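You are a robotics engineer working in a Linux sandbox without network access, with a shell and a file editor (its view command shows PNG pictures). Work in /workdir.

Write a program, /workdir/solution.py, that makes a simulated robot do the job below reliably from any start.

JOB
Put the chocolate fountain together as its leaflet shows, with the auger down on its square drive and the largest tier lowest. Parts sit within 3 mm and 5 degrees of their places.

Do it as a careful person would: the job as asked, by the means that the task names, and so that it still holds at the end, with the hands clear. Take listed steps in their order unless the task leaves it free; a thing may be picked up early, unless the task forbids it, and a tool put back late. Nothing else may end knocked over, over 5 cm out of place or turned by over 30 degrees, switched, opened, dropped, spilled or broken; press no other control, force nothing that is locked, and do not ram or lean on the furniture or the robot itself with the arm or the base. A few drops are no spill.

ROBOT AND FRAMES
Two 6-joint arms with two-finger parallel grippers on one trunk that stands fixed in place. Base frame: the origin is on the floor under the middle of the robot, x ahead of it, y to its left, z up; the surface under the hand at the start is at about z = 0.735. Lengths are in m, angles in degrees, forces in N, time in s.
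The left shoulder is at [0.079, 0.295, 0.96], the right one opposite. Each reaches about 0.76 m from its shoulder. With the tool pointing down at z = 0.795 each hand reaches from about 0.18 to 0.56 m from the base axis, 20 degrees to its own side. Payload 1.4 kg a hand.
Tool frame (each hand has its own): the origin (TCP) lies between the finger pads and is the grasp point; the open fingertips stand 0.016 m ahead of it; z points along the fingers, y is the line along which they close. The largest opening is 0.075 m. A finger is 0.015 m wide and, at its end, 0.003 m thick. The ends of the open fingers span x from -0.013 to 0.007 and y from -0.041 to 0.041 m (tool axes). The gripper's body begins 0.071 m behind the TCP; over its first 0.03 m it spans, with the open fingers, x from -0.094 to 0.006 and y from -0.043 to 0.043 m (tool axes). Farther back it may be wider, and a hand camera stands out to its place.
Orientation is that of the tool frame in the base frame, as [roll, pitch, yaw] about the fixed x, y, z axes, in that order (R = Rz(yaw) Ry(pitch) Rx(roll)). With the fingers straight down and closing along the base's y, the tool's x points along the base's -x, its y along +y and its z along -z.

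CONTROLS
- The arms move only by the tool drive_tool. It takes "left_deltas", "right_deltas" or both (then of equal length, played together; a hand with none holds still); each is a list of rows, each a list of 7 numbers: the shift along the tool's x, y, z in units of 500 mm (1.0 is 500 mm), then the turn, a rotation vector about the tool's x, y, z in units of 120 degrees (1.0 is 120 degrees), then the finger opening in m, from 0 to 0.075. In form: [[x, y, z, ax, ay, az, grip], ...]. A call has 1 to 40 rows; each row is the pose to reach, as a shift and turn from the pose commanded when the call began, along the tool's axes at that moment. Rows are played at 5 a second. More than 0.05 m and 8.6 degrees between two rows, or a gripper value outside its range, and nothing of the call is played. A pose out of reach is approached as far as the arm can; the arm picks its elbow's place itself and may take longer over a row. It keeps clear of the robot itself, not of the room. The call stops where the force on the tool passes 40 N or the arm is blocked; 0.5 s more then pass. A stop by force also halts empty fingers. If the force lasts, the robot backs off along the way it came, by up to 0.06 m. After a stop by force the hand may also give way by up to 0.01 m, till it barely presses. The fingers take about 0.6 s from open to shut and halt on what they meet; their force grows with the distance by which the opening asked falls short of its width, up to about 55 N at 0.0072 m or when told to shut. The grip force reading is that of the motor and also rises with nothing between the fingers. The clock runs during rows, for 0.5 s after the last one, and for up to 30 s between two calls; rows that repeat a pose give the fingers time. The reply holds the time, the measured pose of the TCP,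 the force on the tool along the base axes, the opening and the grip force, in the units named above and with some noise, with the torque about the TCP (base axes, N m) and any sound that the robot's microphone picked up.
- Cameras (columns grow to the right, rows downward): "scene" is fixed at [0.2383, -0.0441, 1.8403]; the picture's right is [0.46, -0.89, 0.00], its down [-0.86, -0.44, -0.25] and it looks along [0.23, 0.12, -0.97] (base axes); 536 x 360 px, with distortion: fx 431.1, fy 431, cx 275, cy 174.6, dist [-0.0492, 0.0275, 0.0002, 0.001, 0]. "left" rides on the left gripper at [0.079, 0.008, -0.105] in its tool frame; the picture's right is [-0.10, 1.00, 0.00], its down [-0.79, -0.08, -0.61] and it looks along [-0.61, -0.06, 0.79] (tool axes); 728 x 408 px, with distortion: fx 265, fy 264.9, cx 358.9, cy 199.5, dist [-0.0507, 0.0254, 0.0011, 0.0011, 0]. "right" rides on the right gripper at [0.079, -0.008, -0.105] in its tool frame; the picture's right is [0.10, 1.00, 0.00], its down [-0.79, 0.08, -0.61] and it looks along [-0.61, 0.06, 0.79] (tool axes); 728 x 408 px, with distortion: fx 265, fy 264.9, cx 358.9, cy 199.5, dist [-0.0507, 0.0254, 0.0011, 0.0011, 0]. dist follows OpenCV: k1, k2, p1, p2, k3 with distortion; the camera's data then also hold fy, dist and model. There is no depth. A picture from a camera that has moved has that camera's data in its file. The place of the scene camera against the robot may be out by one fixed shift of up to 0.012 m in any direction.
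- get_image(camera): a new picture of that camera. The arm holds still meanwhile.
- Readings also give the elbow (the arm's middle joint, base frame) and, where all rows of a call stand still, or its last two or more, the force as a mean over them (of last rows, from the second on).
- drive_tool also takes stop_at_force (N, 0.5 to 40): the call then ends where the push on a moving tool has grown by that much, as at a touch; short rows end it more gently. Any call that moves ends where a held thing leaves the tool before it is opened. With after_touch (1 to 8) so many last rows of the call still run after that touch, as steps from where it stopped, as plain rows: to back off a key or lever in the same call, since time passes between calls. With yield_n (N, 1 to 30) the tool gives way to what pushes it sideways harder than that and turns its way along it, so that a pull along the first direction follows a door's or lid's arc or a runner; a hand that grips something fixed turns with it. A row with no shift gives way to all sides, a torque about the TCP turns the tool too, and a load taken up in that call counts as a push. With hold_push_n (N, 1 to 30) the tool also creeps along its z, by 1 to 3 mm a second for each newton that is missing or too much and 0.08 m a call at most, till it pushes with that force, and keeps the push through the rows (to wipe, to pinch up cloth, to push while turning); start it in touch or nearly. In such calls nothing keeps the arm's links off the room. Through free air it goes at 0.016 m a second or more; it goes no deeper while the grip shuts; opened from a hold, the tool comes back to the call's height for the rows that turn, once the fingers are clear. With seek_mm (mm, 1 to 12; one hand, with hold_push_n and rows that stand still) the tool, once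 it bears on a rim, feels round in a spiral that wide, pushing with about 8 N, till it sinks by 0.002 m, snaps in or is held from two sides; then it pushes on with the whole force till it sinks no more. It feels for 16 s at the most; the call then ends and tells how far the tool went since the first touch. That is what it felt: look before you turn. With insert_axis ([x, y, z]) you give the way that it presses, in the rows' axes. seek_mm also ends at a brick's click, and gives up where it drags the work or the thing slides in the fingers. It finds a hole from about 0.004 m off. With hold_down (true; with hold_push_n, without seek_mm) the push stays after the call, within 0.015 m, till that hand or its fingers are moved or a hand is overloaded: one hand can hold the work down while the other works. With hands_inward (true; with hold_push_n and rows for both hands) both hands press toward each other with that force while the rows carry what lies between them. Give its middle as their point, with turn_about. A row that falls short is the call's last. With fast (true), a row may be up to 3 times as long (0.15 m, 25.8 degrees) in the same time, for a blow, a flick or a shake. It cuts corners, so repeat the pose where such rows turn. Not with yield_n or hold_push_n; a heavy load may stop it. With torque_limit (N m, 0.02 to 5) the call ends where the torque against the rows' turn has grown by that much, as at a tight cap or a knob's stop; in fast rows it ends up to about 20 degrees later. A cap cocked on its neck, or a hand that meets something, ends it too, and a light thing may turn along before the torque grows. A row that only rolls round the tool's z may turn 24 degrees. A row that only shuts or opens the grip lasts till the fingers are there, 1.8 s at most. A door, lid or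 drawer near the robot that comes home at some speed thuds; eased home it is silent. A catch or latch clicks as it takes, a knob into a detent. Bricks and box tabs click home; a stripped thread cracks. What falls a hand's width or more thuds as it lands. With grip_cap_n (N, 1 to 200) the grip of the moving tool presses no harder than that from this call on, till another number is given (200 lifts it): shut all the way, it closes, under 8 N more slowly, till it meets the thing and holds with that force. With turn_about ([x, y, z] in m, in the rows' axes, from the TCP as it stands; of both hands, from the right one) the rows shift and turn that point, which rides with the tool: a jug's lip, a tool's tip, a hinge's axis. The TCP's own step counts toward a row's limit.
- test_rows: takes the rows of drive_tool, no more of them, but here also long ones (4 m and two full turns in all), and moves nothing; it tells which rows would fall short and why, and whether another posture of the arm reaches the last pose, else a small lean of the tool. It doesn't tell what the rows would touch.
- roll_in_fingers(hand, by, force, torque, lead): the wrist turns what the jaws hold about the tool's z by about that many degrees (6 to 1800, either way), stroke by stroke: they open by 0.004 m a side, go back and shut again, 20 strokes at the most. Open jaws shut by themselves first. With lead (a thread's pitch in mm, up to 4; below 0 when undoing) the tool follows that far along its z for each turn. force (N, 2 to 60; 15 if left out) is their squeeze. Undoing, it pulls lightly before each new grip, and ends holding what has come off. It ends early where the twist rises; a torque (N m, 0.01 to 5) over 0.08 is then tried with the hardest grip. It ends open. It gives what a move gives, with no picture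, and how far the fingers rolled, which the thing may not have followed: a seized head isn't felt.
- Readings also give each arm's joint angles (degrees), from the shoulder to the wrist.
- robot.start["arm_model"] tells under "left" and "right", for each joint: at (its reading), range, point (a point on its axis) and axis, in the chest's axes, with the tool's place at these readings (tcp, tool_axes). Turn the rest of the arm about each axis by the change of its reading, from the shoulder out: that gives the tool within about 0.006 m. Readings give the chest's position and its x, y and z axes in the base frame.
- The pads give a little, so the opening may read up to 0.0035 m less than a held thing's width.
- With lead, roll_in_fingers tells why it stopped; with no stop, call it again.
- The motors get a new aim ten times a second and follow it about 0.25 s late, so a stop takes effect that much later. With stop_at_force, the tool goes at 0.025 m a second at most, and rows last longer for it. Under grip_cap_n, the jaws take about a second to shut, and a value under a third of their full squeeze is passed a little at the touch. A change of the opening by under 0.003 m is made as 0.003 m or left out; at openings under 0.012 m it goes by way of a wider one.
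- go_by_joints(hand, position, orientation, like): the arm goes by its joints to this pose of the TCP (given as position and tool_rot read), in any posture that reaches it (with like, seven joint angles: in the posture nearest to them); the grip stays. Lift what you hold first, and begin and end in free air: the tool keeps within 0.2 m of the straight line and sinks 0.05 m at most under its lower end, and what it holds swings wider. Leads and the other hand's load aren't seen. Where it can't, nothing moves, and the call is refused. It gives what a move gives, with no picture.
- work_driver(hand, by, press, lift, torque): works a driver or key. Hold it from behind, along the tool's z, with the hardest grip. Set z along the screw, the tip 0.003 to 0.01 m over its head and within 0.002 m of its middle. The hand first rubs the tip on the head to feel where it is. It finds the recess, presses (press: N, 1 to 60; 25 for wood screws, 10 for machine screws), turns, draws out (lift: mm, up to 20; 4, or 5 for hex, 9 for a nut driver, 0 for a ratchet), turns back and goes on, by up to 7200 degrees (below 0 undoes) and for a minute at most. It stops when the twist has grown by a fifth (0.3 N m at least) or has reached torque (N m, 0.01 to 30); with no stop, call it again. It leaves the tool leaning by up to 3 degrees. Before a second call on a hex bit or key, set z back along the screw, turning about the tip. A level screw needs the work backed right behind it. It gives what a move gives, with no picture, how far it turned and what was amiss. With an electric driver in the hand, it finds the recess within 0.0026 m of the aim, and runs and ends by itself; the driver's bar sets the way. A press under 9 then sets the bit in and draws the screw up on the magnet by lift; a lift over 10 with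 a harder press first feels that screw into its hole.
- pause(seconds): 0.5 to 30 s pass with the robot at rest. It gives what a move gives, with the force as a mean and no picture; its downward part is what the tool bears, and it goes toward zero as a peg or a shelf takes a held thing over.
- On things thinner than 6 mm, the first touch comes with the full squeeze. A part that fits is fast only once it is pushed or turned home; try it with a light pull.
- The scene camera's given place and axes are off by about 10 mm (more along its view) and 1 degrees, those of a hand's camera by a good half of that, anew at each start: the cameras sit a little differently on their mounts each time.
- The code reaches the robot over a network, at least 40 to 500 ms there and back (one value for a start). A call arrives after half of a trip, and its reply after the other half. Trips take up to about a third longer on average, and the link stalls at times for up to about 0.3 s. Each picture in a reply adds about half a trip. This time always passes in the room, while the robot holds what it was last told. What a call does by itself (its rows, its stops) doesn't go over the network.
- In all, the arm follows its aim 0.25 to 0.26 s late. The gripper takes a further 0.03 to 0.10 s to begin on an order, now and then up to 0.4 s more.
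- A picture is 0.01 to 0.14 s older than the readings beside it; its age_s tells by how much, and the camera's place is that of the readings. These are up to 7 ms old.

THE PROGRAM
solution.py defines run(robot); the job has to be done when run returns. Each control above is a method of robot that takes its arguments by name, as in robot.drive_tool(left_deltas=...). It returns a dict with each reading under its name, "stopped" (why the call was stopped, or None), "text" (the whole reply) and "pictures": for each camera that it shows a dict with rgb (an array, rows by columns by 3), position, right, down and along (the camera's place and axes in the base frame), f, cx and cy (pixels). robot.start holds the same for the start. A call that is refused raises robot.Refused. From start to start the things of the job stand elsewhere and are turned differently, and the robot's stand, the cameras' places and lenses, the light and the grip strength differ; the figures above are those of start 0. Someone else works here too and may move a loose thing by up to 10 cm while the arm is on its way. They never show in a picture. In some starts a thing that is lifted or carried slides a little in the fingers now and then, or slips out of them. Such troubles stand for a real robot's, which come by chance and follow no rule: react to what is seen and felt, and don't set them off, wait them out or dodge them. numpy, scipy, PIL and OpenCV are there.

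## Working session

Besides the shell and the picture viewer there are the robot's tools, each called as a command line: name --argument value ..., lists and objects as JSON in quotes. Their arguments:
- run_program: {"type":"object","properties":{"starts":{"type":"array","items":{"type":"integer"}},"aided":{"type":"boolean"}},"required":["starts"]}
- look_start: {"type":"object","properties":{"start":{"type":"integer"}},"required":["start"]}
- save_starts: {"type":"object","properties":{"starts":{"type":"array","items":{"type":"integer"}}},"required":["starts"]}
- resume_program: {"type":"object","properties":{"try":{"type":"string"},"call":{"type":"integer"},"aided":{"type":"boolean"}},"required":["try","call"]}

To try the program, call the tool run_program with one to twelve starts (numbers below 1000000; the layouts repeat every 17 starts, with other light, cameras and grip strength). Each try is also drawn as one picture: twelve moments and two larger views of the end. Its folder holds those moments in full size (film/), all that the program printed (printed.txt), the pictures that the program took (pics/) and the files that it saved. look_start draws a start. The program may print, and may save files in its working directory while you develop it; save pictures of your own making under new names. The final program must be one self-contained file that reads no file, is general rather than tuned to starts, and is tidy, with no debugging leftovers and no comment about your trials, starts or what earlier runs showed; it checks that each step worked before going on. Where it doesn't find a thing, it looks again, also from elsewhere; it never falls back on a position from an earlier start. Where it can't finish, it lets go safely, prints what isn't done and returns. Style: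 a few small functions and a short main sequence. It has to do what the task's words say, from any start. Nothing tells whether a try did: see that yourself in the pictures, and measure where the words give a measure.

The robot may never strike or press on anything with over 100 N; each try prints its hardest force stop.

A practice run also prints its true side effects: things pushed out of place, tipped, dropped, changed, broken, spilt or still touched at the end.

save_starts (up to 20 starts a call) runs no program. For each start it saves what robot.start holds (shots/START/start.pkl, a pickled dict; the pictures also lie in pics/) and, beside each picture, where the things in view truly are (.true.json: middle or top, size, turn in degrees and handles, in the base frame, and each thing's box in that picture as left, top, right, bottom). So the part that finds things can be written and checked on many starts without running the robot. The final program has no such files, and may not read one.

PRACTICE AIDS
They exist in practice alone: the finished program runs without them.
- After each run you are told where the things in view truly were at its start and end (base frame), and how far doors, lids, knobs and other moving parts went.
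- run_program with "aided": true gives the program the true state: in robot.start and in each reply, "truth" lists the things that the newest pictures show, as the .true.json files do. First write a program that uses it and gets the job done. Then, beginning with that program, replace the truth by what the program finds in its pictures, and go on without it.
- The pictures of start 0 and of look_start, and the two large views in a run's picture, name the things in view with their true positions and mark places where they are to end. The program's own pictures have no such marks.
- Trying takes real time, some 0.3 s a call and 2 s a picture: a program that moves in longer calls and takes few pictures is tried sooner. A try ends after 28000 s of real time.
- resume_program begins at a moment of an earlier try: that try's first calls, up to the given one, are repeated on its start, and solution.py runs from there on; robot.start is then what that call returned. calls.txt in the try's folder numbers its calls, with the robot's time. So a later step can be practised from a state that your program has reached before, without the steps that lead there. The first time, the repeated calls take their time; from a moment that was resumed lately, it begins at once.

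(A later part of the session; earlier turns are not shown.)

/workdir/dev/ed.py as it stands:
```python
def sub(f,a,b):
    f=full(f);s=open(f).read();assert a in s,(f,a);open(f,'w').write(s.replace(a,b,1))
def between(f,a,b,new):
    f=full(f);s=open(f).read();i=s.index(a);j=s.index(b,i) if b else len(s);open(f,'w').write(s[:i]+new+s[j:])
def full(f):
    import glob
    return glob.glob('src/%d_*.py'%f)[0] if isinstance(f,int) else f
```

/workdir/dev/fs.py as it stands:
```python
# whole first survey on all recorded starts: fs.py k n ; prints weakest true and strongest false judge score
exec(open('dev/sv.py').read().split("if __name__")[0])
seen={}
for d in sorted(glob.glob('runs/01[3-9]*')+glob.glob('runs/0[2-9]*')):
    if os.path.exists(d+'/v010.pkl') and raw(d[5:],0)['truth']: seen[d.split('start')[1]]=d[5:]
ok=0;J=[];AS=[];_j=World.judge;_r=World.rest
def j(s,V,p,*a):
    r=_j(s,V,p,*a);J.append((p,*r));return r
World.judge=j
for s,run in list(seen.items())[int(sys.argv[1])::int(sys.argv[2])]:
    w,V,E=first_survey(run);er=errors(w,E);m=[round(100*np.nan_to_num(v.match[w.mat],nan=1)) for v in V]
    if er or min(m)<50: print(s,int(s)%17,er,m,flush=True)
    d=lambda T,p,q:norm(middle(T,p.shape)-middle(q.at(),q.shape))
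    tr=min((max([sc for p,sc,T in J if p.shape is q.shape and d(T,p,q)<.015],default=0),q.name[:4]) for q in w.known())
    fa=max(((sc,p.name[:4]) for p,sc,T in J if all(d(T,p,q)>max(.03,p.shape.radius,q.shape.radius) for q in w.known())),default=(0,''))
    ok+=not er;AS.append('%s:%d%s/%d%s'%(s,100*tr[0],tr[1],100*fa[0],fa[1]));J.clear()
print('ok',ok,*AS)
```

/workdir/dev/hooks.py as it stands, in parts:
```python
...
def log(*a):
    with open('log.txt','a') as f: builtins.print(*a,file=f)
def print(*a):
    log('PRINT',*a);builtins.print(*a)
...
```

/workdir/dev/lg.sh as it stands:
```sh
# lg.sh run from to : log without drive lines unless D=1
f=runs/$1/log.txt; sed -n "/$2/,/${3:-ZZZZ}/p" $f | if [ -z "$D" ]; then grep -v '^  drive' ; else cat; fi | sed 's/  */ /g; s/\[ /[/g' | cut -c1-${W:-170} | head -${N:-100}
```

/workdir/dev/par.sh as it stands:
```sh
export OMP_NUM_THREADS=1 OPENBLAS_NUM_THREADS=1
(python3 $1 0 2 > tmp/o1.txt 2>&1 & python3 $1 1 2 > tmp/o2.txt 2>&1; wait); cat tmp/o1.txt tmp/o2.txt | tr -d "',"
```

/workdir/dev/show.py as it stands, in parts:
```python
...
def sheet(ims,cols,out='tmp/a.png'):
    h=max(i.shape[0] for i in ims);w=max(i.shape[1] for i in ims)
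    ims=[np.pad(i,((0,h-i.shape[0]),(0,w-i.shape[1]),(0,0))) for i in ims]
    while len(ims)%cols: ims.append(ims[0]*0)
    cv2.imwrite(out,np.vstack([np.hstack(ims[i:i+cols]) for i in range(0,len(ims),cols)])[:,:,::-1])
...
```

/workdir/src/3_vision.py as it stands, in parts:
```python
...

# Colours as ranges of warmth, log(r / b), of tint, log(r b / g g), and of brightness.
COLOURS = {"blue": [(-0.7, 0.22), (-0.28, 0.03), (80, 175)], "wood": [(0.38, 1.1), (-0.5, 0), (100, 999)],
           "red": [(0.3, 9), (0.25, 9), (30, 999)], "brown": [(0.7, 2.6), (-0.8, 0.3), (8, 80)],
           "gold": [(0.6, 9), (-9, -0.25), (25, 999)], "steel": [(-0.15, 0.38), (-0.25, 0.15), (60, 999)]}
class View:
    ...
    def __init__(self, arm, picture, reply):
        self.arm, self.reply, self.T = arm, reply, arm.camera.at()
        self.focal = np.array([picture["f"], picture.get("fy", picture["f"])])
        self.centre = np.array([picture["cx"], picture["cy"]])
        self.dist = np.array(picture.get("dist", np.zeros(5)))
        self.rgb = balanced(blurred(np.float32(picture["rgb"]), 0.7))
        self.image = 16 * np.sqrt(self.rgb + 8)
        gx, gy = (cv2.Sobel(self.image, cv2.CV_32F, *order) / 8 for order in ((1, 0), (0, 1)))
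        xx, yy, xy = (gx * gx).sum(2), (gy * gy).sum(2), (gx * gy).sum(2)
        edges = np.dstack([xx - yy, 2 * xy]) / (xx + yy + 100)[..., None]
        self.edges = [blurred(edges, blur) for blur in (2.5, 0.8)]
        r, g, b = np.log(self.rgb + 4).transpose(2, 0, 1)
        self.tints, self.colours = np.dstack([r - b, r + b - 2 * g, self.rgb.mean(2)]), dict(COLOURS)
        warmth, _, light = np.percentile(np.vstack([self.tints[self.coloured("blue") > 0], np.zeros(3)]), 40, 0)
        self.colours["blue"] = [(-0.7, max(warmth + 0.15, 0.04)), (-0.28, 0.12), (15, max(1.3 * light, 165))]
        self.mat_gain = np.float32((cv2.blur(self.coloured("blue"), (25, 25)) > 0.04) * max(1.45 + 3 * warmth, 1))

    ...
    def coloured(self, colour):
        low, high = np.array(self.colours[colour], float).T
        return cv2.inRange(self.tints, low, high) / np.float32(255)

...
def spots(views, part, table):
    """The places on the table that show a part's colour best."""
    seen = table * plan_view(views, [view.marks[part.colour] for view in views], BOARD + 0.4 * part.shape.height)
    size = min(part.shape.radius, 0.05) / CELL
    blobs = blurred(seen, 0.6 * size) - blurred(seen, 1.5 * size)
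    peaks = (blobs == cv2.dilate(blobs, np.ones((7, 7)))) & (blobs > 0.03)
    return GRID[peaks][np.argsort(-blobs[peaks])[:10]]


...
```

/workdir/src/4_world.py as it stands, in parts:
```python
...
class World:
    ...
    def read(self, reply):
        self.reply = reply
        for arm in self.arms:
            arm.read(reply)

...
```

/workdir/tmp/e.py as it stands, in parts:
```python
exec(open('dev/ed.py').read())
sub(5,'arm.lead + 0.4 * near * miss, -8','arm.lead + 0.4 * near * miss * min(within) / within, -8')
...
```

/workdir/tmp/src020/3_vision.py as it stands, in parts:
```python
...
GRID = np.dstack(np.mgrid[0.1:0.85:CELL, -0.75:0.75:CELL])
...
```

View /workdir/tmp/a.png

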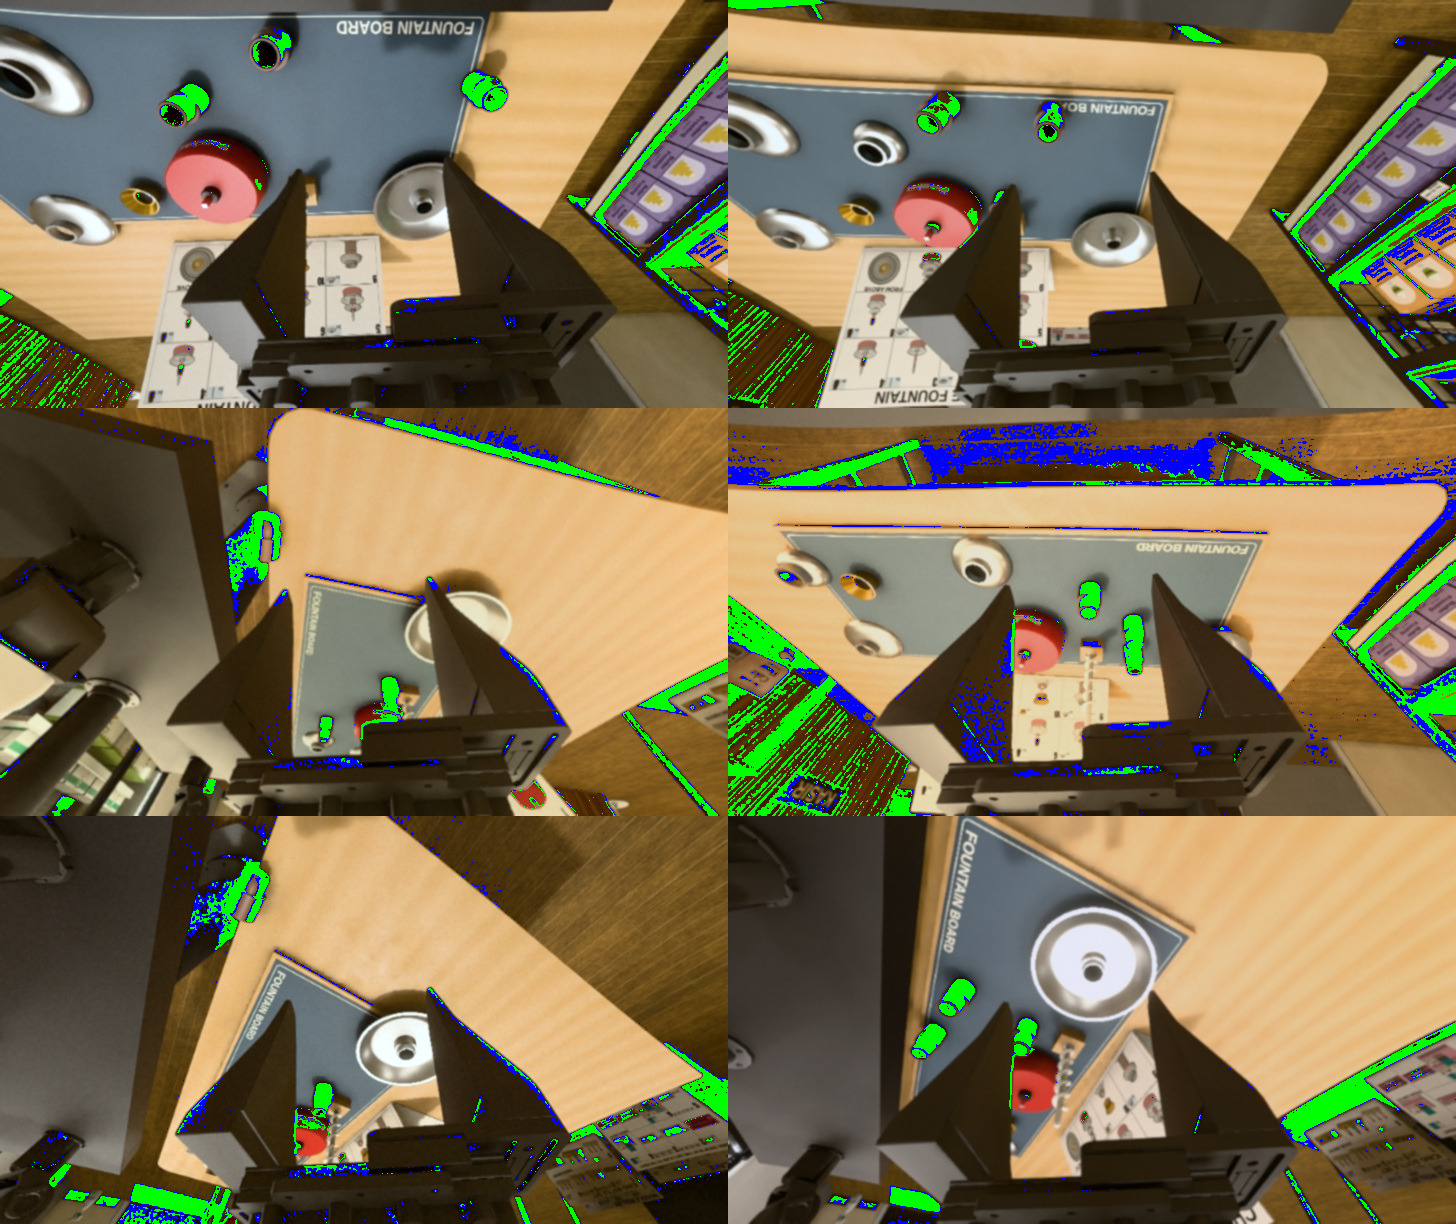

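```bash
cd /workdir && export OMP_NUM_THREADS=1; python3 - <<'EOF'
exec(open('dev/ed.py').read())
sub(3,'''# Colours as ranges of warmth, log(r / b), of tint, log(r b / g g), and of brightness.''','''# Colours as ranges of warmth, log(r / b), of tint, log(r b / g g), of brightness and, at need, of log(r / g).''')
sub(3,'''"brown": [(0.7, 2.6), (-0.8, 0.3), (8, 80)],''','''"brown": [(0.45, 9), (-1, 0.3), (8, 110), (0.47, 9)],''')
sub(3,'''np.dstack([r - b, r + b - 2 * g, self.rgb.mean(2)])''','''np.dstack([r - b, r + b - 2 * g, self.rgb.mean(2), r - g])''')
sub(3,'''        warmth, _, light = np.percentile(np.vstack([self.tints[self.coloured("blue") > 0], np.zeros(3)]), 40, 0)''','''        warmth, _, light, _ = np.percentile(np.vstack([self.tints[self.coloured("blue") > 0], np.zeros(4)]), 40, 0)''')
sub(3,'''cv2.inRange(self.tints, low, high)''','''cv2.inRange(self.tints[..., :len(low)], low, high)''')
sub(3,'''    peaks = (blobs == cv2.dilate(blobs, np.ones((7, 7)))) & (blobs > 0.03)
''','''    peaks = (blobs == cv2.dilate(blobs, np.ones((7, 7)))) & (blobs > 0.03) & (GRID[..., 0] > 0.16)
''')
EOF
time timeout 575 bash dev/par.sh dev/fs.py
```

```text
85 0 [large tier d1 t5/0] [91 90 82 93 94 86 88 84 93 88]
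ok 27 36:37auge/8uppe 39:45auge/13uppe 41:36auge/20uppe 48:30auge/11uppe 51:39auge/14crow 55:38uppe/9medi 60:44uppe/20crow 63:42auge/18uppe 66:40larg/14crow 68:35auge/14crow 70:40auge/11uppe 75:33auge/21crow 80:39auge/17crow 85:31basi/17uppe 87:33uppe/25uppe 91:39uppe/23uppe 96:37auge/16crow 101:23smal/7uppe 103:36larg/19uppe 105:31auge/13uppe 107:44auge/15crow 109:35auge/20crow 111:44uppe/8uppe 113:38auge/11crow 115:31smal/10larg 117:40uppe/15crow 119:33auge/14crow 121:30uppe/10larg
44 10 [upper tube d25 t91/90] [100 92 85 96 99 95 93 88 97 98]
67 16 [small tier d7 t17/14] [97 84 85 100 91 97 95 86 92 97]
102 0 [upper tube d6 t0/0 crown d12 t0/0] [69 85 78 59 89 91 92 92 90 88]
118 16 [basin d9 t1/0 upper tube d10 t88/90] [94 91 87 99 72 95 95 86 93 95]
ok 23 37:24uppe/11uppe 40:37uppe/27uppe 44:23uppe/17crow 50:31smal/8basi 52:41uppe/18uppe 59:34auge/22uppe 62:38auge/20crow 64:34smal/11crow 67:24smal/10uppe 69:39uppe/19uppe 74:35auge/14crow 77:44uppe/17crow 83:39auge/11crow 86:37uppe/20uppe 90:42larg/16crow 93:37auge/15crow 100:42larg/12crow 102:20basi/14crow 104:34auge/10uppe 106:35auge/15uppe 108:38uppe/19uppe 110:31uppe/14crow 112:38auge/17crow 114:31auge/17crow 116:36basi/21crow 118:0basi/9crow 120:33auge/16crow
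real	9m15.297s
user	17m43.711s
sys	0m1.696s
```

```bash
cd /workdir && N=110 W=190 bash dev/lg.sh 020_start102 "^MEASURE_DRIVE" "PICK lower" | grep -v "^DESCEND\|^PLAN"
```

```text
MEASURE_DRIVE c61 rt450
 look 23 l c64 basi:57 larg:87 medi:76 uppe:88 mat:71 d [0.3 4.9 -2.3]
 = measure_drive -0.7006580719355728
PICK auger c64 rt464
 = plan ('left', 'tilts', [33, 35], 'q', [array([9., 34., 79., 34., 83., -8.]), array([26., 31., 69., 44., 93., 3.])], 'cost 1.4', '')
 look 24 l c66 basi:77 auge:48 mat:85 d [0.2 -1.7 0.8]
 look 25 l c68 basi:66 auge:55 mat:93 d [1.2 0.8 1.3]
 look 26 l c71 basi:62 auge:55 mat:90 d [0.1 -0.1 0.2] auger@[29.5 124.4 -62. ] t[0.3 0.2] y2 dh[-0.8 -0.1 -0. -0.2 0.4]
 look 27 l c73 basi:76 auge:40 mat:86 d [-0. -0.2 -0. ] auger@[26.9 124.9 -7.3] t[0.8 -0. ] y2 dh[0.4 0.5 0. 0.1 -0.1]
CARRY left c73 rt504
 = plan ('left', 'tilts', [35, 35], 'q', [array([10., 30., 72., 43., 84., -8.]), array([26., 31., 69., 44., 93., 3.])], 'cost 0.7', '')
SET_DOWN left c74 rt512
 look 28 l c76 basi:60 auge:42 larg:77 mat:96 d [1. 1.1 0.1] auger@[-0.8 2.6 29.3] t[0.4 -0.3] y0 dh[0.4 0. 0.1 -0. -0.2]
 look 29 r c77 basi:80 auge:52 lowe:25 uppe:90 mat:77 d [0.2 -1.6 -0.5] auger@[0.6 1.8 28.3] t[0.3 -0.2] y0 dh[0.9 -0.4 -0.6 -0.1 -0.1]
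 look 30 l c86 basi:65 auge:42 larg:73 mat:95 d [-0.2 -0.7 -0.1] auger@[3.9 -2.5 20.1] t[-1.5 0.6] y-0 dh[-0. 0.2 0.1 0.1 -0. ]
 look 31 r c87 basi:82 auge:50 lowe:22 uppe:91 mat:79 d [0.1 -0.5 -0.1] auger@[3.6 -2.5 20.1] t[-1.4 0.6] y-0 dh[-0.2 0.1 -0. 0. 0.1]
 look 32 l c93 basi:60 auge:40 larg:72 mat:96 d [0.1 -0.9 0.5] auger@[3.1 -2.4 18. ] t[-1. 0.5] y-6 dh[-0.3 0.1 0. 0. 0.1]
 look 33 r c94 basi:81 auge:58 lowe:20 uppe:91 mat:79 d [0. -0.3 0. ] auger@[2.5 -2.3 17.7] t[-0.8 0.4] y-6 dh[-0.4 0.1 -0.1 0.1 0.2]
 look 34 l c100 basi:54 auge:32 larg:77 mat:94 d [-0.1 0.4 -0.8] auger@[4. -0.3 16.4] t[-1.1 -0. ] y12 dh[0. 0. 0.1 0. -0. ]
 look 35 r c101 basi:80 auge:57 uppe:89 mat:79 d [0.1 -0.3 0. ] auger@[1.1 0.2 16.1] t[-0.1 -0.3] y12 dh[-2.5 1. -0.1 0.4 0.9]
 look 36 l c112 basi:58 auge:43 crow:65 mat:93 d [0.4 -0.5 1. ] auger@[3.7 -3.1 19.7] t[-1.1 0.8] y-18 dh[0.3 -0.5 0. -0.2 -0.1]
 look 37 r c113 basi:79 auge:50 uppe:90 mat:80 d [-0.1 0.1 -0.2] auger@[5.3 -4.4 19.4] t[-1.6 1.1] y-18 dh[1.5 -0.5 -0.2 -0.2 -0.5]
 look 38 l c122 basi:60 auge:49 mat:98 d [0.1 0.5 0. ] auger@[3.4 -1.5 18. ] t[-1.1 0.4] y24 dh[-0.7 0.5 -0.1 0.2 0.2]
 look 39 r c123 basi:80 auge:61 uppe:85 mat:79 d [0.1 -0.2 -0.1] auger@[3.1 -1.6 17.9] t[-0.9 0.4] y24 dh[-0.2 0.1 -0. 0.1 0.1]
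 look 40 l c132 basi:75 auge:56 crow:79 mat:82 d [0.5 -0.3 1.3] auger@[2.6 -2.2 17.5] t[-1.2 0.6] y-30 dh[-0.8 -0.1 -0.1 -0. 0.3]
 look 41 r c133 basi:81 auge:56 uppe:91 mat:79 d [0.1 -0.2 -0.1] auger@[2.3 -2.2 17.3] t[-1.1 0.5] y-30 dh[-0.2 0. -0.1 0. 0.1]
 look 42 l c141 basi:66 auge:51 midd:66 mat:97 d [-0.4 -0.8 -0.2] auger@[2.4 -3.1 18.1] t[-1.1 0.5] y36 dh[-0.7 0.3 -0. 0.1 0.2]
 look 43 r c142 basi:81 auge:52 uppe:90 mat:78 d [0. -0.2 -0. ] auger@[1.8 -3.3 18. ] t[-0.9 0.5] y36 dh[-0.4 0.2 -0. 0.1 0.2]
 look 44 l c150 basi:92 auge:59 crow:67 mat:73 d [0.9 -0. 0.7] auger@[2.2 -2.1 16.3] t[-0.2 0.4] y-42 dh[-2.3 -0.4 -0.1 -0.1 0.8]
 look 45 r c151 basi:82 auge:57 uppe:92 mat:80 d [0.1 -0.1 0.1] auger@[1. -1.1 16. ] t[0.1 0. ] y-42 dh[-1.2 0.2 -0.1 0.1 0.5]
PRINT auger: it doesn't go down
 look 46 l c153 basi:89 auge:62 crow:78 mat:68 d [-0.6 0.4 -1.1] auger@[0.9 -0. 34.5] t[0.2 -0.3] y-42 dh[-0.6 0.5 0. 0.1 0.2]
SURVEY c153 rt1076
 = survey [('base', [0.527, 0.094, 0.778], 0), ('auger', [0.283, 0.438, 0.975], 18), ('lower tube', [0.482, 0.295, 0.777], 0), ('large tier', [0.568, -0.267, 0.763], 1), ('middle tube', [0.5
 look 52 l c166 auge:49 lowe:57 midd:57 uppe:43 mat:89 d [1.6 1.1 3.6] auger@[-267.1 345.3 87.4] t[16.7 0.1] y21 dh[-0.4 0.7 0. 0.2 0.1]
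CARRY left c166 rt1142
 = plan ('left', 'tilts', [21, 38], 'q', [array([-29., -4., 90., 75., 79., -28.]), array([26., 28., 75., 38., 93., 3.])], 'cost 0.7', '')
SET_DOWN left c168 rt1155
 look 53 l c170 basi:48 auge:44 larg:81 mat:91 d [0.2 1.1 -0.4] auger@[-4.7 2.8 34.4] t[0.3 -0.4] y-1 dh[0. 0.3 0. 0.1 -0. ]
 look 54 r c171 basi:84 auge:53 lowe:93 uppe:88 mat:82 d [0.8 -1. 0.1] auger@[-5.6 3.2 34.7] t[0.5 -0.5] y-0 dh[-0.5 0.2 0.1 0.1 0.2]
 look 55 l c179 basi:54 auge:40 larg:75 mat:96 d [-0.3 -0.3 -0.1] auger@[9.4 -5.2 17.5] t[-2. 0.9] y-1 dh[-0.2 0.1 -0. 0. 0.1]
 look 56 r c180 basi:81 auge:64 lowe:89 uppe:90 mat:77 d [0.1 -0.2 0.1] auger@[4.6 -0.7 15.7] t[-0.3 -0.8] y-1 dh[-4.9 4.5 -1.5 1.7 1.7]
 look 57 l c188 basi:69 auge:49 larg:77 mat:96 d [0.3 -0. 0.4] auger@[4. -4.4 16.1] t[-0.9 1.3] y-6 dh[-0.4 -2.2 0.4 -0.8 0.1]
 look 58 r c189 basi:81 auge:57 lowe:92 uppe:89 mat:78 d [0.2 -0.3 0.1] auger@[2.9 -3.8 16.1] t[-0.6 1.1] y-6 dh[-0.9 0.4 0.1 0.2 0.3]
 look 59 l c196 basi:68 auge:52 larg:75 mat:96 d [0.1 -0.2 0.3] auger@[3.5 -2. 16. ] t[-1.3 0.8] y12 dh[-0.4 0. 0. -0. 0.1]
 look 60 r c197 basi:81 auge:63 lowe:89 uppe:89 mat:78 d [0.1 -0.2 0. ] auger@[2.9 -1.8 16. ] t[-1. 0.7] y12 dh[-0.5 0.2 -0. 0.1 0.2]
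 look 61 l c204 basi:89 auge:50 larg:76 smal:79 crow:62 mat:97 d [-0.2 -0.1 -0.2] auger@[1.4 -0.4 13.9] t[-1. 0.4] y-18 dh[-0.3 -0.2 0. -0.1 0.1]
 look 62 r c205 basi:82 auge:61 lowe:89 uppe:90 mat:78 d [0.1 -0.3 0.1] auger@[0.8 0.1 13.9] t[-0.8 0.2] y-18 dh[-0.6 0.2 0. 0.1 0.2]
 look 63 l c216 basi:63 auge:35 d [0.3 0.1 0.3] auger@[2.7 1.2 17.5] t[-1.2 0.6] y24 dh[-0. 0. 0. 0. 0.]
 look 64 r c217 basi:80 auge:66 lowe:89 uppe:90 mat:77 d [0.1 -0.2 0. ] auger@[9.3 3.4 19.2] t[-3.4 -0.3] y24 dh[7. -0.6 1.5 -0.1 -2.4]
 look 65 l c227 basi:92 auge:65 crow:84 mat:87 d [0.7 0.4 0.8] auger@[2.1 -4.2 18.3] t[-0.9 1.1] y-30 dh[-0.2 -1.8 0.6 -0.7 0.2]
 look 66 r c228 basi:81 auge:58 lowe:94 uppe:89 mat:79 d [0.2 -0.3 0.1] auger@[1.3 -3.7 18.1] t[-0.6 0.9] y-30 dh[-0.6 0.2 -0.1 0.1 0.3]
 look 67 l c235 basi:61 auge:58 mat:92 d [0.3 0.7 0.3] auger@[2.5 1.4 17. ] t[-0.8 0.1] y36 dh[-0.3 0.4 -0.2 0. 0. ]
 look 68 r c236 basi:82 auge:66 lowe:89 uppe:88 mat:78 d [0.1 -0.3 0.1] auger@[1.5 1.3 16.8] t[-0.5 0.1] y36 dh[-0.6 0.4 -0.1 0.2 0.2]
 look 69 l c248 basi:93 auge:64 crow:83 mat:74 d [0.7 0.1 0.6] auger@[5.2 -2.5 20. ] t[-1.8 1.2] y-42 dh[2.3 -0.3 0.1 -0.1 -0.8]
 look 70 r c249 basi:82 auge:48 lowe:94 uppe:89 mat:80 d [0.1 -0.1 0.1] auger@[5.9 -3.8 19.4] t[-1.9 1.5] y-42 dh[0.9 -0.3 -0.3 -0.1 -0.3]
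PRINT auger: it doesn't go down
 look 71 l c251 basi:84 auge:63 crow:80 mat:78 d [-0.3 -0.1 -0.2] auger@[7.7 -3.6 36.8] t[-1.9 1.5] y-42 dh[0.3 -0.2 -0.1 -0.1 -0.1]
CARRY left c251 rt1711
 = plan ('left', 'tilts', [41, 39], 'q', [array([19., 35., 56., 57., 63., -37.]), array([26., 28., 76., 37., 92., 3.])], 'cost 0.8', '')
SET_DOWN left c253 rt1724
 look 72 l c255 basi:72 auge:48 larg:77 mat:94 d [-0.1 0.6 -0.5] auger@[-2.1 2.1 29.9] t[0.5 -0.2] y-1 dh[0.3 -0. -0. -0. -0.1]
 look 73 r c256 basi:81 auge:50 lowe:91 uppe:91 mat:76 d [0.8 -1.2 -0.1] auger@[-1.1 1.7 29.7] t[0.3 -0.1] y-0 dh[0.6 -0.2 -0.1 -0.1 -0.2]
 look 74 l c264 basi:87 auge:37 larg:76 mat:96 d [0. -0.5 0.5] auger@[6.7 -4.8 17.2] t[-1.6 0.9] y-0 dh[-0. 0. -0. 0. 0.]
 look 75 r c265 basi:80 auge:50 lowe:96 uppe:92 mat:79 d [-0.1 0.3 0.4] auger@[4.4 -4.2 17. ] t[-0.8 0.7] y-0 dh[-2.2 0.5 -0.1 0.2 0.8]
 look 76 l c271 basi:85 auge:56 larg:77 mat:97 d [-0.1 -0.3 -0. ] auger@[2.8 -1.8 16.9] t[-0.6 0.3] y-6 dh[-1.9 1. -0.3 0.3 0.7]
 look 77 r c272 basi:80 auge:56 lowe:91 uppe:90 mat:78 d [0.1 -0.1 0.1] auger@[2.6 -1.7 16.7] t[-0.4 0.3] y-6 dh[-0.2 0.1 -0.1 0. 0.1]
 look 78 l c279 basi:55 auge:51 larg:72 mat:98 d [0.3 0.4 -0.1] auger@[3.6 -1.1 16.7] t[-1. 0.5] y12 dh[-1.3 0.7 -0.2 0.2 0.4]
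 look 79 r c280 basi:82 auge:51 lowe:92 uppe:89 mat:78 d [0.1 -0.1 0.1] auger@[3. -1. 16.6] t[-0.7 0.5] y12 dh[-0.5 0.2 -0.1 0.1 0.2]
 look 80 l c289 basi:57 auge:53 larg:78 smal:67 crow:79 mat:97 d [-0.1 -0.2 0.1] auger@[4.3 -2.4 16.9] t[-1.4 0.5] y-18 dh[-1. 0.4 -0.1 0.1 0.4]
 look 81 r c290 basi:79 auge:50 lowe:93 uppe:90 mat:79 d [0.1 -0.1 0.1] auger@[4. -2.4 16.7] t[-1.3 0.4] y-18 dh[-0.2 -0. -0.1 0. 0.1]
 look 82 l c297 basi:62 auge:32 d [0.2 0.3 0.1] auger@[7.1 -0. 15.5] t[-1.6 0.5] y24 dh[0. -0. 0. -0. -0.]
 look 83 r c298 basi:82 auge:66 lowe:92 uppe:91 mat:78 d [0.1 -0.1 0.1] auger@[1.4 4.3 13.4] t[0.6 -1.2] y24 dh[-3.5 6.3 -1.9 2.4 1.3]
 look 84 l c307 basi:91 auge:66 crow:83 mat:89 d [0.1 -0.3 0.4] auger@[2.5 -1.5 12.5] t[-0.6 1.1] y-30 dh[-1.8 -3.2 0.4 -1.1 0.5]
 look 85 r c308 basi:81 auge:55 lowe:96 uppe:93 mat:79 d [0.2 -0.2 0.1] auger@[1.7 -0.9 12.5] t[-0.5 0.9] y-31 dh[-0.7 0.2 0.1 0.1 0.2]
 TRUTH auger (0.53, 0.081, 0.895) 0 -91.0
 look 86 l c310 basi:88 auge:62 crow:87 mat:84 d [0.2 0. 0.3]
 look 87 l c312 basi:91 auge:67 crow:95 mat:92 d [-0.4 -1.4 0.7]
 look 88 r c313 basi:80 auge:56 lowe:91 uppe:99 mat:77 d [-0.1 0.3 0.1]
 = set_down auger@[0.8 0.1 -0.1] t[-0.2 0.9] y1
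PICK lower tube c313 rt2082
```

```bash
cd /workdir && D=1 N=62 W=190 bash dev/lg.sh 020_start102 "look 29 r" "PICK lower" | grep -v "^PLAN" | sed 's/^ drive l t[0-9/]* //; s/ g8[.0-9]*\/[0-9]* auger/ /'
```

```text
 look 29 r c77 basi:80 auge:52 lowe:25 uppe:90 mat:77 d [0.2 -1.6 -0.5] auger@[0.6 1.8 28.3] t[0.3 -0.2] y0 dh[0.9 -0.4 -0.6 -0.1 -0.1]
DESCEND left c77 rt525
[520 95 1007] e [-0.8 -0.5 -1.1] L [0. 0. 0.] F [0 0 0] @[-1.8 -0.5 27.2] t[0.3 0. ] y-0 T[528 79 921]/0/-92 
[521 96 1007] e [-0.5 -0. -1.6] L [0.7 0.2 0.1] F [0 -1 0] @[-1.3 0.4 26.8] t[0.3 -0.1] y0 T[528 79 921]/1/-92 
[521 97 1009] e [0.4 0.8 0.5] L [1.2 0. 0.3] F [3 -2 1] @[0.3 0.6 28.8] t[0.1 0.1] y0 T[529 78 923]/1/-92 
[521 96 1001] e [0.2 0.2 -2.9] L [1.2 0. 0.3] F [1 -1 -1] @[-0.9 0.2 20.4] t[0.3 -0.1] y-0 T[528 78 915]/1/-92 
[523 95 1000] e [1.5 -0.6 2. ] L [1.2 0. 0.3] F [-1 1 0] @[2.2 -1.6 20.3] t[-0.2 0.2] y-0 T[531 77 915]/1/-92 
[522 95 1000] e [1.9 -0.9 4. ] L [1.2 0. 0.3] F [-2 1 0] @[3. -1.5 20.4] t[-0.6 0.3] y-0 T[531 77 915]/1/-92 
[521 96 1000] e [2.6 -1.3 7.8] L [1.2 0. 0.3] F [0 0 1] @[2.6 -1.4 20.3] t[-0.7 0.4] y-0 T[530 77 915]/1/-92 
[521 96 1000] e [4.4 -2.3 15.5] L [1.2 0. 0.3] F [0 -1 3] @[3.9 -2.4 20.2] t[-1.4 0.8] y-0 T[530 78 915]/2/-92 
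 look 30 l c86 basi:65 auge:42 larg:73 mat:95 d [-0.2 -0.7 -0.1] auger@[3.9 -2.5 20.1] t[-1.5 0.6] y-0 dh[-0. 0.2 0.1 0.1 -0. ]
 look 31 r c87 basi:82 auge:50 lowe:22 uppe:91 mat:79 d [0.1 -0.5 -0.1] auger@[3.6 -2.5 20.1] t[-1.4 0.6] y-0 dh[-0.2 0.1 -0. 0. 0.1]
DESCEND left c87 rt588
[522 96 1006] e [0.4 -0.2 0.8] L [1.2 0. 0.3] F [0 1 -1] @[-0. -0.7 25.9] t[0.2 0.2] y-6 T[528 77 921]/0/-98 
[521 96 1000] e [0.1 -0.6 0.1] L [1.2 0. 0.3] F [-1 1 0] @[-0.9 -0.5 20.1] t[0.3 0.1] y-6 T[528 78 915]/0/-98 
[522 96 998] e [0.2 -1.1 2.4] L [1.2 0. 0.3] F [-2 1 0] @[0.6 -1.4 17.5] t[-0. 0.3] y-6 T[530 77 913]/1/-98 
[523 97 998] e [1.3 -0.9 6.3] L [1.2 0. 0.3] F [0 0 1] @[3. -1. 18.2] t[-0.5 0.4] y-6 T[530 77 913]/1/-98 
[521 96 997] e [2.4 -2.1 10.8] L [1.2 0. 0.3] F [-2 0 2] @[2.6 -1.7 17.4] t[-0.9 0.5] y-6 T[530 78 913]/1/-98 
 look 32 l c93 basi:60 auge:40 larg:72 mat:96 d [0.1 -0.9 0.5] auger@[3.1 -2.4 18. ] t[-1. 0.5] y-6 dh[-0.3 0.1 0. 0. 0.1]
 look 33 r c94 basi:81 auge:58 lowe:20 uppe:91 mat:79 d [0. -0.3 0. ] auger@[2.5 -2.3 17.7] t[-0.8 0.4] y-6 dh[-0.4 0.1 -0.1 0.1 0.2]
DESCEND left c94 rt637
[520 94 1003] e [0.2 0.2 -0.3] L [1.2 0. 0.3] F [-2 0 -2] @[-0.4 -0.4 22.4] t[0.2 0.1] y12 T[529 81 917]/0/-80 
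[521 94 996] e [0.6 0.1 -1.6] L [1.2 0. 0.3] F [-3 1 -2] @[-0.1 -0.3 16.1] t[0.2 0.1] y12 T[530 80 911]/0/-80 
[521 95 996] e [0.6 1.3 3. ] L [1.2 0. 0.3] F [-4 2 -2] @[0.7 0.8 15.7] t[-0. 0.1] y12 T[529 80 911]/1/-80 
[521 94 996] e [0.7 0.8 7.3] L [1.2 0. 0.3] F [3 -2 4] @[2.4 -0.3 16.3] t[-0.7 0.1] y12 T[529 80 911]/1/-80 
[521 94 997] e [4. -0.7 13.8] L [1.2 0. 0.3] F [2 0 4] @[4.4 -1.5 17.2] t[-1.2 0.2] y12 T[530 80 911]/1/-80 
 look 34 l c100 basi:54 auge:32 larg:77 mat:94 d [-0.1 0.4 -0.8] auger@[4. -0.3 16.4] t[-1.1 -0. ] y12 dh[0. 0. 0.1 0. -0. ]
 look 35 r c101 basi:80 auge:57 uppe:89 mat:79 d [0.1 -0.3 0. ] auger@[1.1 0.2 16.1] t[-0.1 -0.3] y12 dh[-2.5 1. -0.1 0.4 0.9]
DESCEND left c101 rt689
[521 101 992] e [-0.2 3.3 -9.5] L [1.2 0. 0.3] F [0 0 -2] @[-4.6 5.6 11.4] t[1.4 -0.9] y-17 T[529 81 906]/1/-95 
[521 98 994] e [-0.1 1. -7.4] L [3. -2.4 1.5] F [-2 1 -1] @[-5.5 3.7 13.6] t[1.8 -1.1] y-17 T[529 81 909]/1/-95 
[523 96 999] e [1.7 -1.2 -2.4] L [5.1 -4.1 2.4] F [1 -1 0] @[-1.7 0.5 18.6] t[1.1 -0.7] y-18 T[532 78 914]/1/-96 
[527 93 1004] e [5.4 -4.8 2.8] L [5.7 -4.5 2.7] F [1 0 1] @[5.3 -5.4 23.9] t[-0. 0.] y-18 T[536 72 919]/2/-96 
[522 96 999] e [3.1 -3.7 0.1] L [3.4 -2.6 2.4] F [-1 -2 2] @[-0.4 -2.3 19.2] t[0.3 0. ] y-18 T[531 74 915]/2/-97 
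[522 97 999] e [2.6 -3.5 2.6] L [3.4 -2.6 2.4] F [-3 0 0] @[-0. -1.8 19.1] t[0.1 0.2] y-18 T[531 75 915]/2/-97 
[523 97 999] e [3.4 -3.7 6.9] L [3.4 -2.6 2.4] F [3 -1 2] @[2.1 -2.2 19.4] t[-0.4 0.4] y-18 T[532 75 915]/2/-97 
[523 97 999] e [5.8 -4.8 8.2] L [3.4 -2.6 2.4] F [-2 0 0] @[2.3 -1.8 18.7] t[-0.5 0.4] y-18 T[532 75 915]/3/-97 
[522 97 999] e [6.5 -5.8 11.2] L [3.4 -2.6 2.4] F [0 0 2] @[2.1 -2.4 19. ] t[-0.6 0.4] y-18 T[532 75 915]/3/-97 
[522 98 999] e [7.5 -5.4 16.3] L [3.4 -2.6 2.4] F [0 0 4] @[2.6 -1.9 18.6] t[-0.9 0.5] y-18 T[532 76 915]/3/-97 
 look 36 l c112 basi:58 auge:43 crow:65 mat:93 d [0.4 -0.5 1. ] auger@[3.7 -3.1 19.7] t[-1.1 0.8] y-18 dh[0.3 -0.5 0. -0.2 -0.1]
 look 37 r c113 basi:79 auge:50 uppe:90 mat:80 d [-0.1 0.1 -0.2] auger@[5.3 -4.4 19.4] t[-1.6 1.1] y-18 dh[1.5 -0.5 -0.2 -0.2 -0.5]
DESCEND left c113 rt784
[522 92 1008] e [2.8 -1.2 3.2] L [3.4 -2.6 2.4] F [-3 2 -2] @[0.7 -1.7 27.5] t[0.4 0.2] y24 T[531 79 923]/1/-55 
[521 90 1004] e [2.1 -2.6 -0.9] L [2.7 -1.9 2. ] F [-2 0 -1] @[0.1 -2.3 23.4] t[0.3 -0.1] y24 T[531 78 918]/1/-54 
[521 92 1004] e [1.3 -1.3 -0.7] L [2.3 -0.9 2.1] F [-1 0 -2] @[-0.6 -0.9 23.6] t[0.3 -0.1] y24 T[529 79 918]/1/-55 
[520 91 1000] e [1.2 -1.9 -0.2] L [2.3 -0.9 2.1] F [-1 1 0] @[-1.2 -1.4 19.2] t[0.4 -0. ] y24 T[529 79 914]/1/-55 
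[521 92 1000] e [2.2 -2. 3.6] L [2.3 -0.9 2.1] F [2 -1 1] @[1.5 -1.6 19.4] t[-0.1 0.2] y24 T[530 78 914]/1/-55 
[520 93 998] e [2.3 -2.1 3.5] L [2.3 -0.9 2.1] F [-1 0 0] @[0. -0.8 17.3] t[-0. 0.2] y24 T[530 79 913]/1/-55 
[521 92 998] e [3.4 -2.8 8.5] L [2.3 -0.9 2.1] F [-1 2 1] @[2.6 -2. 18. ] t[-0.6 0.4] y24 T[531 78 913]/1/-55 
[520 92 998] e [6.2 -4.3 15.3] L [2.3 -0.9 2.1] F [-2 3 1] @[4.1 -2.8 18.1] t[-1.3 0.7] y24 T[531 79 913]/1/-55 
 look 38 l c122 basi:60 auge:49 mat:98 d [0.1 0.5 0. ] auger@[3.4 -1.5 18. ] t[-1.1 0.4] y24 dh[-0.7 0.5 -0.1 0.2 0.2]
 look 39 r c123 basi:80 auge:61 uppe:85 mat:79 d [0.1 -0.2 -0.1] auger@[3.1 -1.6 17.9] t[-0.9 0.4] y24 dh[-0.2 0.1 -0. 0.1 0.1]
DESCEND left c123 rt851
[521 97 1007] e [0.5 -2. 3.4] L [2.3 -0.9 2.1] F [-2 0 -2] @[-1.2 -2.6 26.3] t[-0.1 0.2] y-30 T[527 76 922]/1/-109 
[522 98 1005] e [1.1 -1.2 1.8] L [2. 0.1 1.7] F [-2 1 -1] @[-0.7 -1.1 24.6] t[-0. -0.1] y-30 T[528 77 920]/1/-109 
[521 99 1003] e [0. -0.1 -0.7] L [1.5 0.4 1.5] F [0 0 -1] @[-2.6 0.2 22.1] t[0.2 -0.2] y-30 T[527 78 917]/1/-110 
[521 99 998] e [0.1 -0.2 -0.2] L [1.5 0.4 1.5] F [0 1 -2] @[-2.4 -0.1 17.6] t[0.3 -0.1] y-30 T[527 79 913]/1/-109 
[523 99 997] e [1.4 0. 3.8] L [1.5 0.4 1.5] F [-1 1 0] @[0.5 -0.6 16.7] t[-0.2 0.1] y-30 T[529 78 913]/1/-110 
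[523 99 998] e [3.1 -0.4 6.2] L [1.5 0.4 1.5] F [-3 1 0] @[2.6 -1.4 17.2] t[-0.8 0.3] y-30 T[530 77 913]/1/-110 
[522 98 997] e [4.3 -1.8 9.4] L [1.5 0.4 1.5] F [-2 2 1] @[1.7 -2. 16.5] t[-1. 0.4] y-30 T[530 78 913]/2/-110 
[521 99 996] e [6.8 -2.5 15.9] L [1.5 0.4 1.5] F [1 0 4] @[2.2 -1.8 16.2] t[-1.2 0.6] y-30 T[529 78 913]/2/-110 
 look 40 l c132 basi:75 auge:56 crow:79 mat:82 d [0.5 -0.3 1.3] auger@[2.6 -2.2 17.5] t[-1.2 0.6] y-30 dh[-0.8 -0.1 -0.1 -0. 0.3]
```

```bash
cd /workdir && python3 -c "
import cv2,sys
sys.path.insert(0,'dev');from show import sheet
sheet([cv2.imread('runs/020_start102/o%03d.jpg'%n)[:,200:900,::-1] for n in (28,29,30,31)],2)"
```

```text
(no output)
```

View /workdir/tmp/a.png

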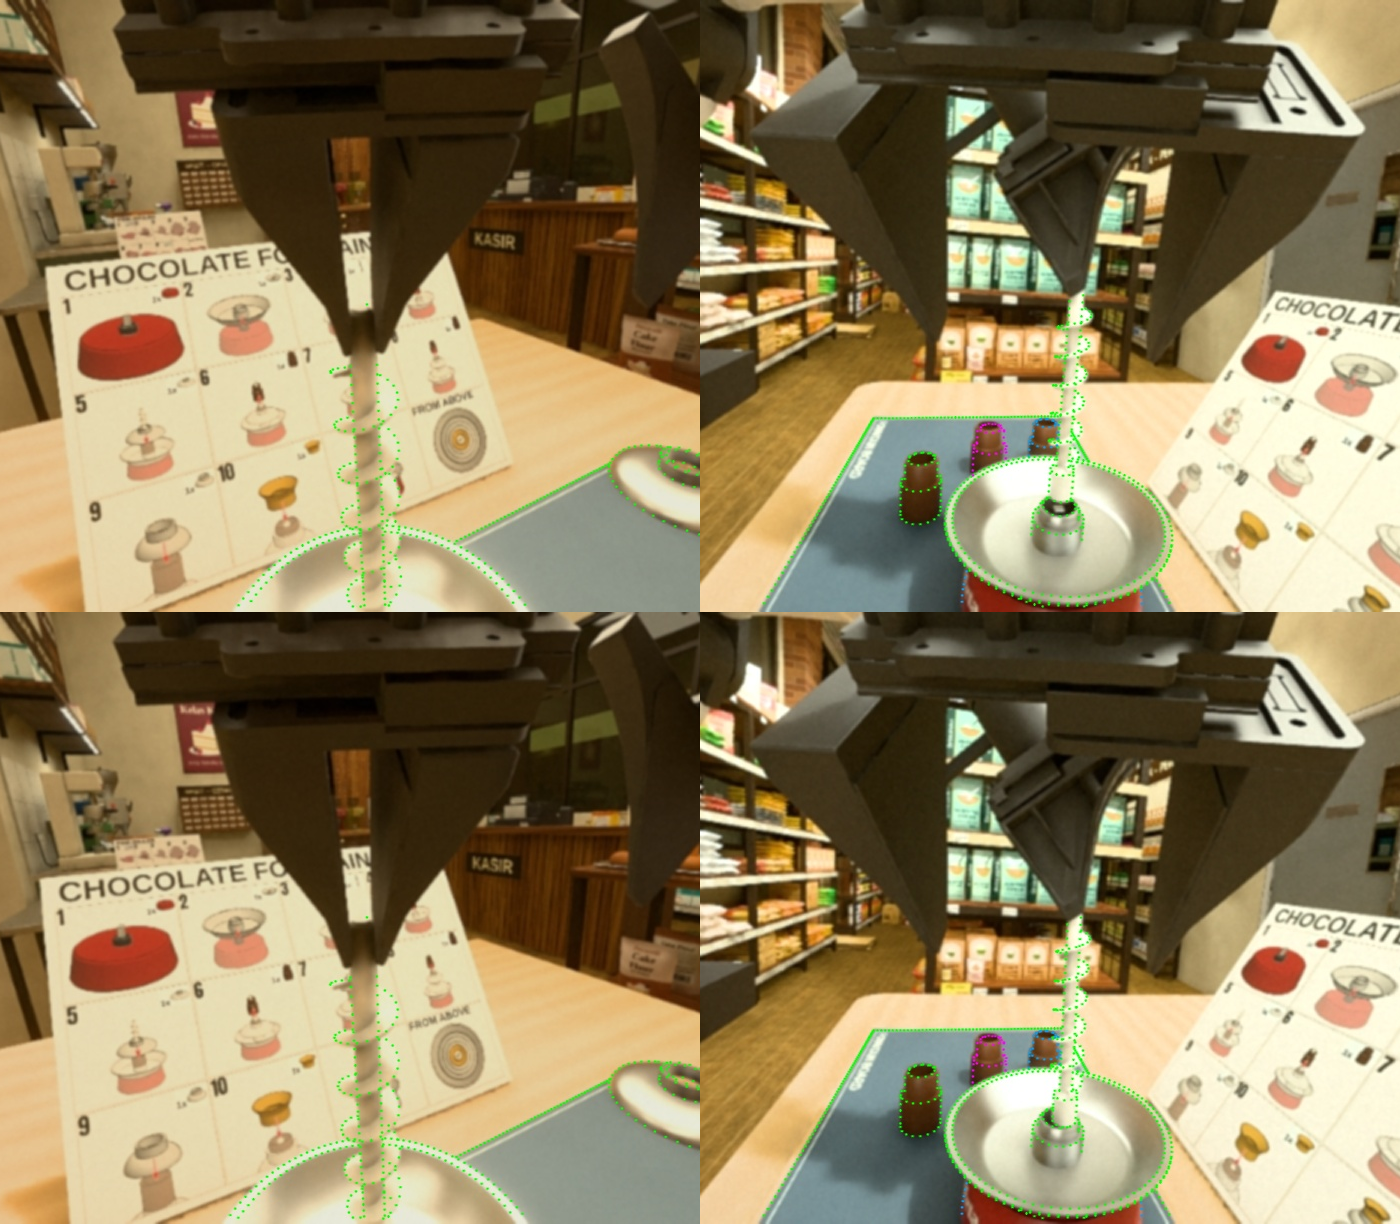

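```bash
cd /workdir && cat > tmp/t.py <<'EOF'
import glob,re,collections
C=collections.defaultdict(list)
for f in sorted(glob.glob('runs/01[349]*/log.txt')+glob.glob('runs/02*/log.txt')):
    n=None;name=None
    for l in open(f):
        if l.startswith('PLAN'): name=' '.join(l.split()[1:-2])
        if l.startswith('SET_DOWN'): n=0
        elif l.startswith('DESCEND'): n+=1
        elif n is not None and (l.startswith(' = set_down') or l.startswith('PRINT')):
            C[name].append((n,f[5:8]+':'+f.split('start')[1].split('/')[0]+('!' if l[0]=='P' else '')));n=None
for k,v in C.items(): print(k,sorted(collections.Counter(n for n,_ in v).items()),[x for x in v if x[0]>(3 if k=='auger' else 4)])
EOF
python3 tmp/t.py
```

```text
basin [(2, 43)] []
auger [(1, 38), (2, 3), (3, 1), (6, 1), (8, 2)] [(8, '020:102!'), (8, '020:102!'), (6, '020:102')]
crown [(1, 25), (2, 12), (3, 3), (4, 1)] []
lower tube [(2, 2), (3, 28), (4, 8), (5, 2), (6, 2), (7, 1)] [(6, '013:37'), (6, '013:39'), (5, '013:41'), (5, '013:44'), (7, '019:105')]
large tier [(2, 33), (3, 7), (4, 1)] []
middle tube [(3, 34), (4, 5), (7, 2)] [(7, '013:44'), (7, '013:48')]
medium tier [(2, 39), (3, 2)] []
upper tube [(3, 43), (4, 1)] []
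small tier [(2, 34), (3, 6)] []
```

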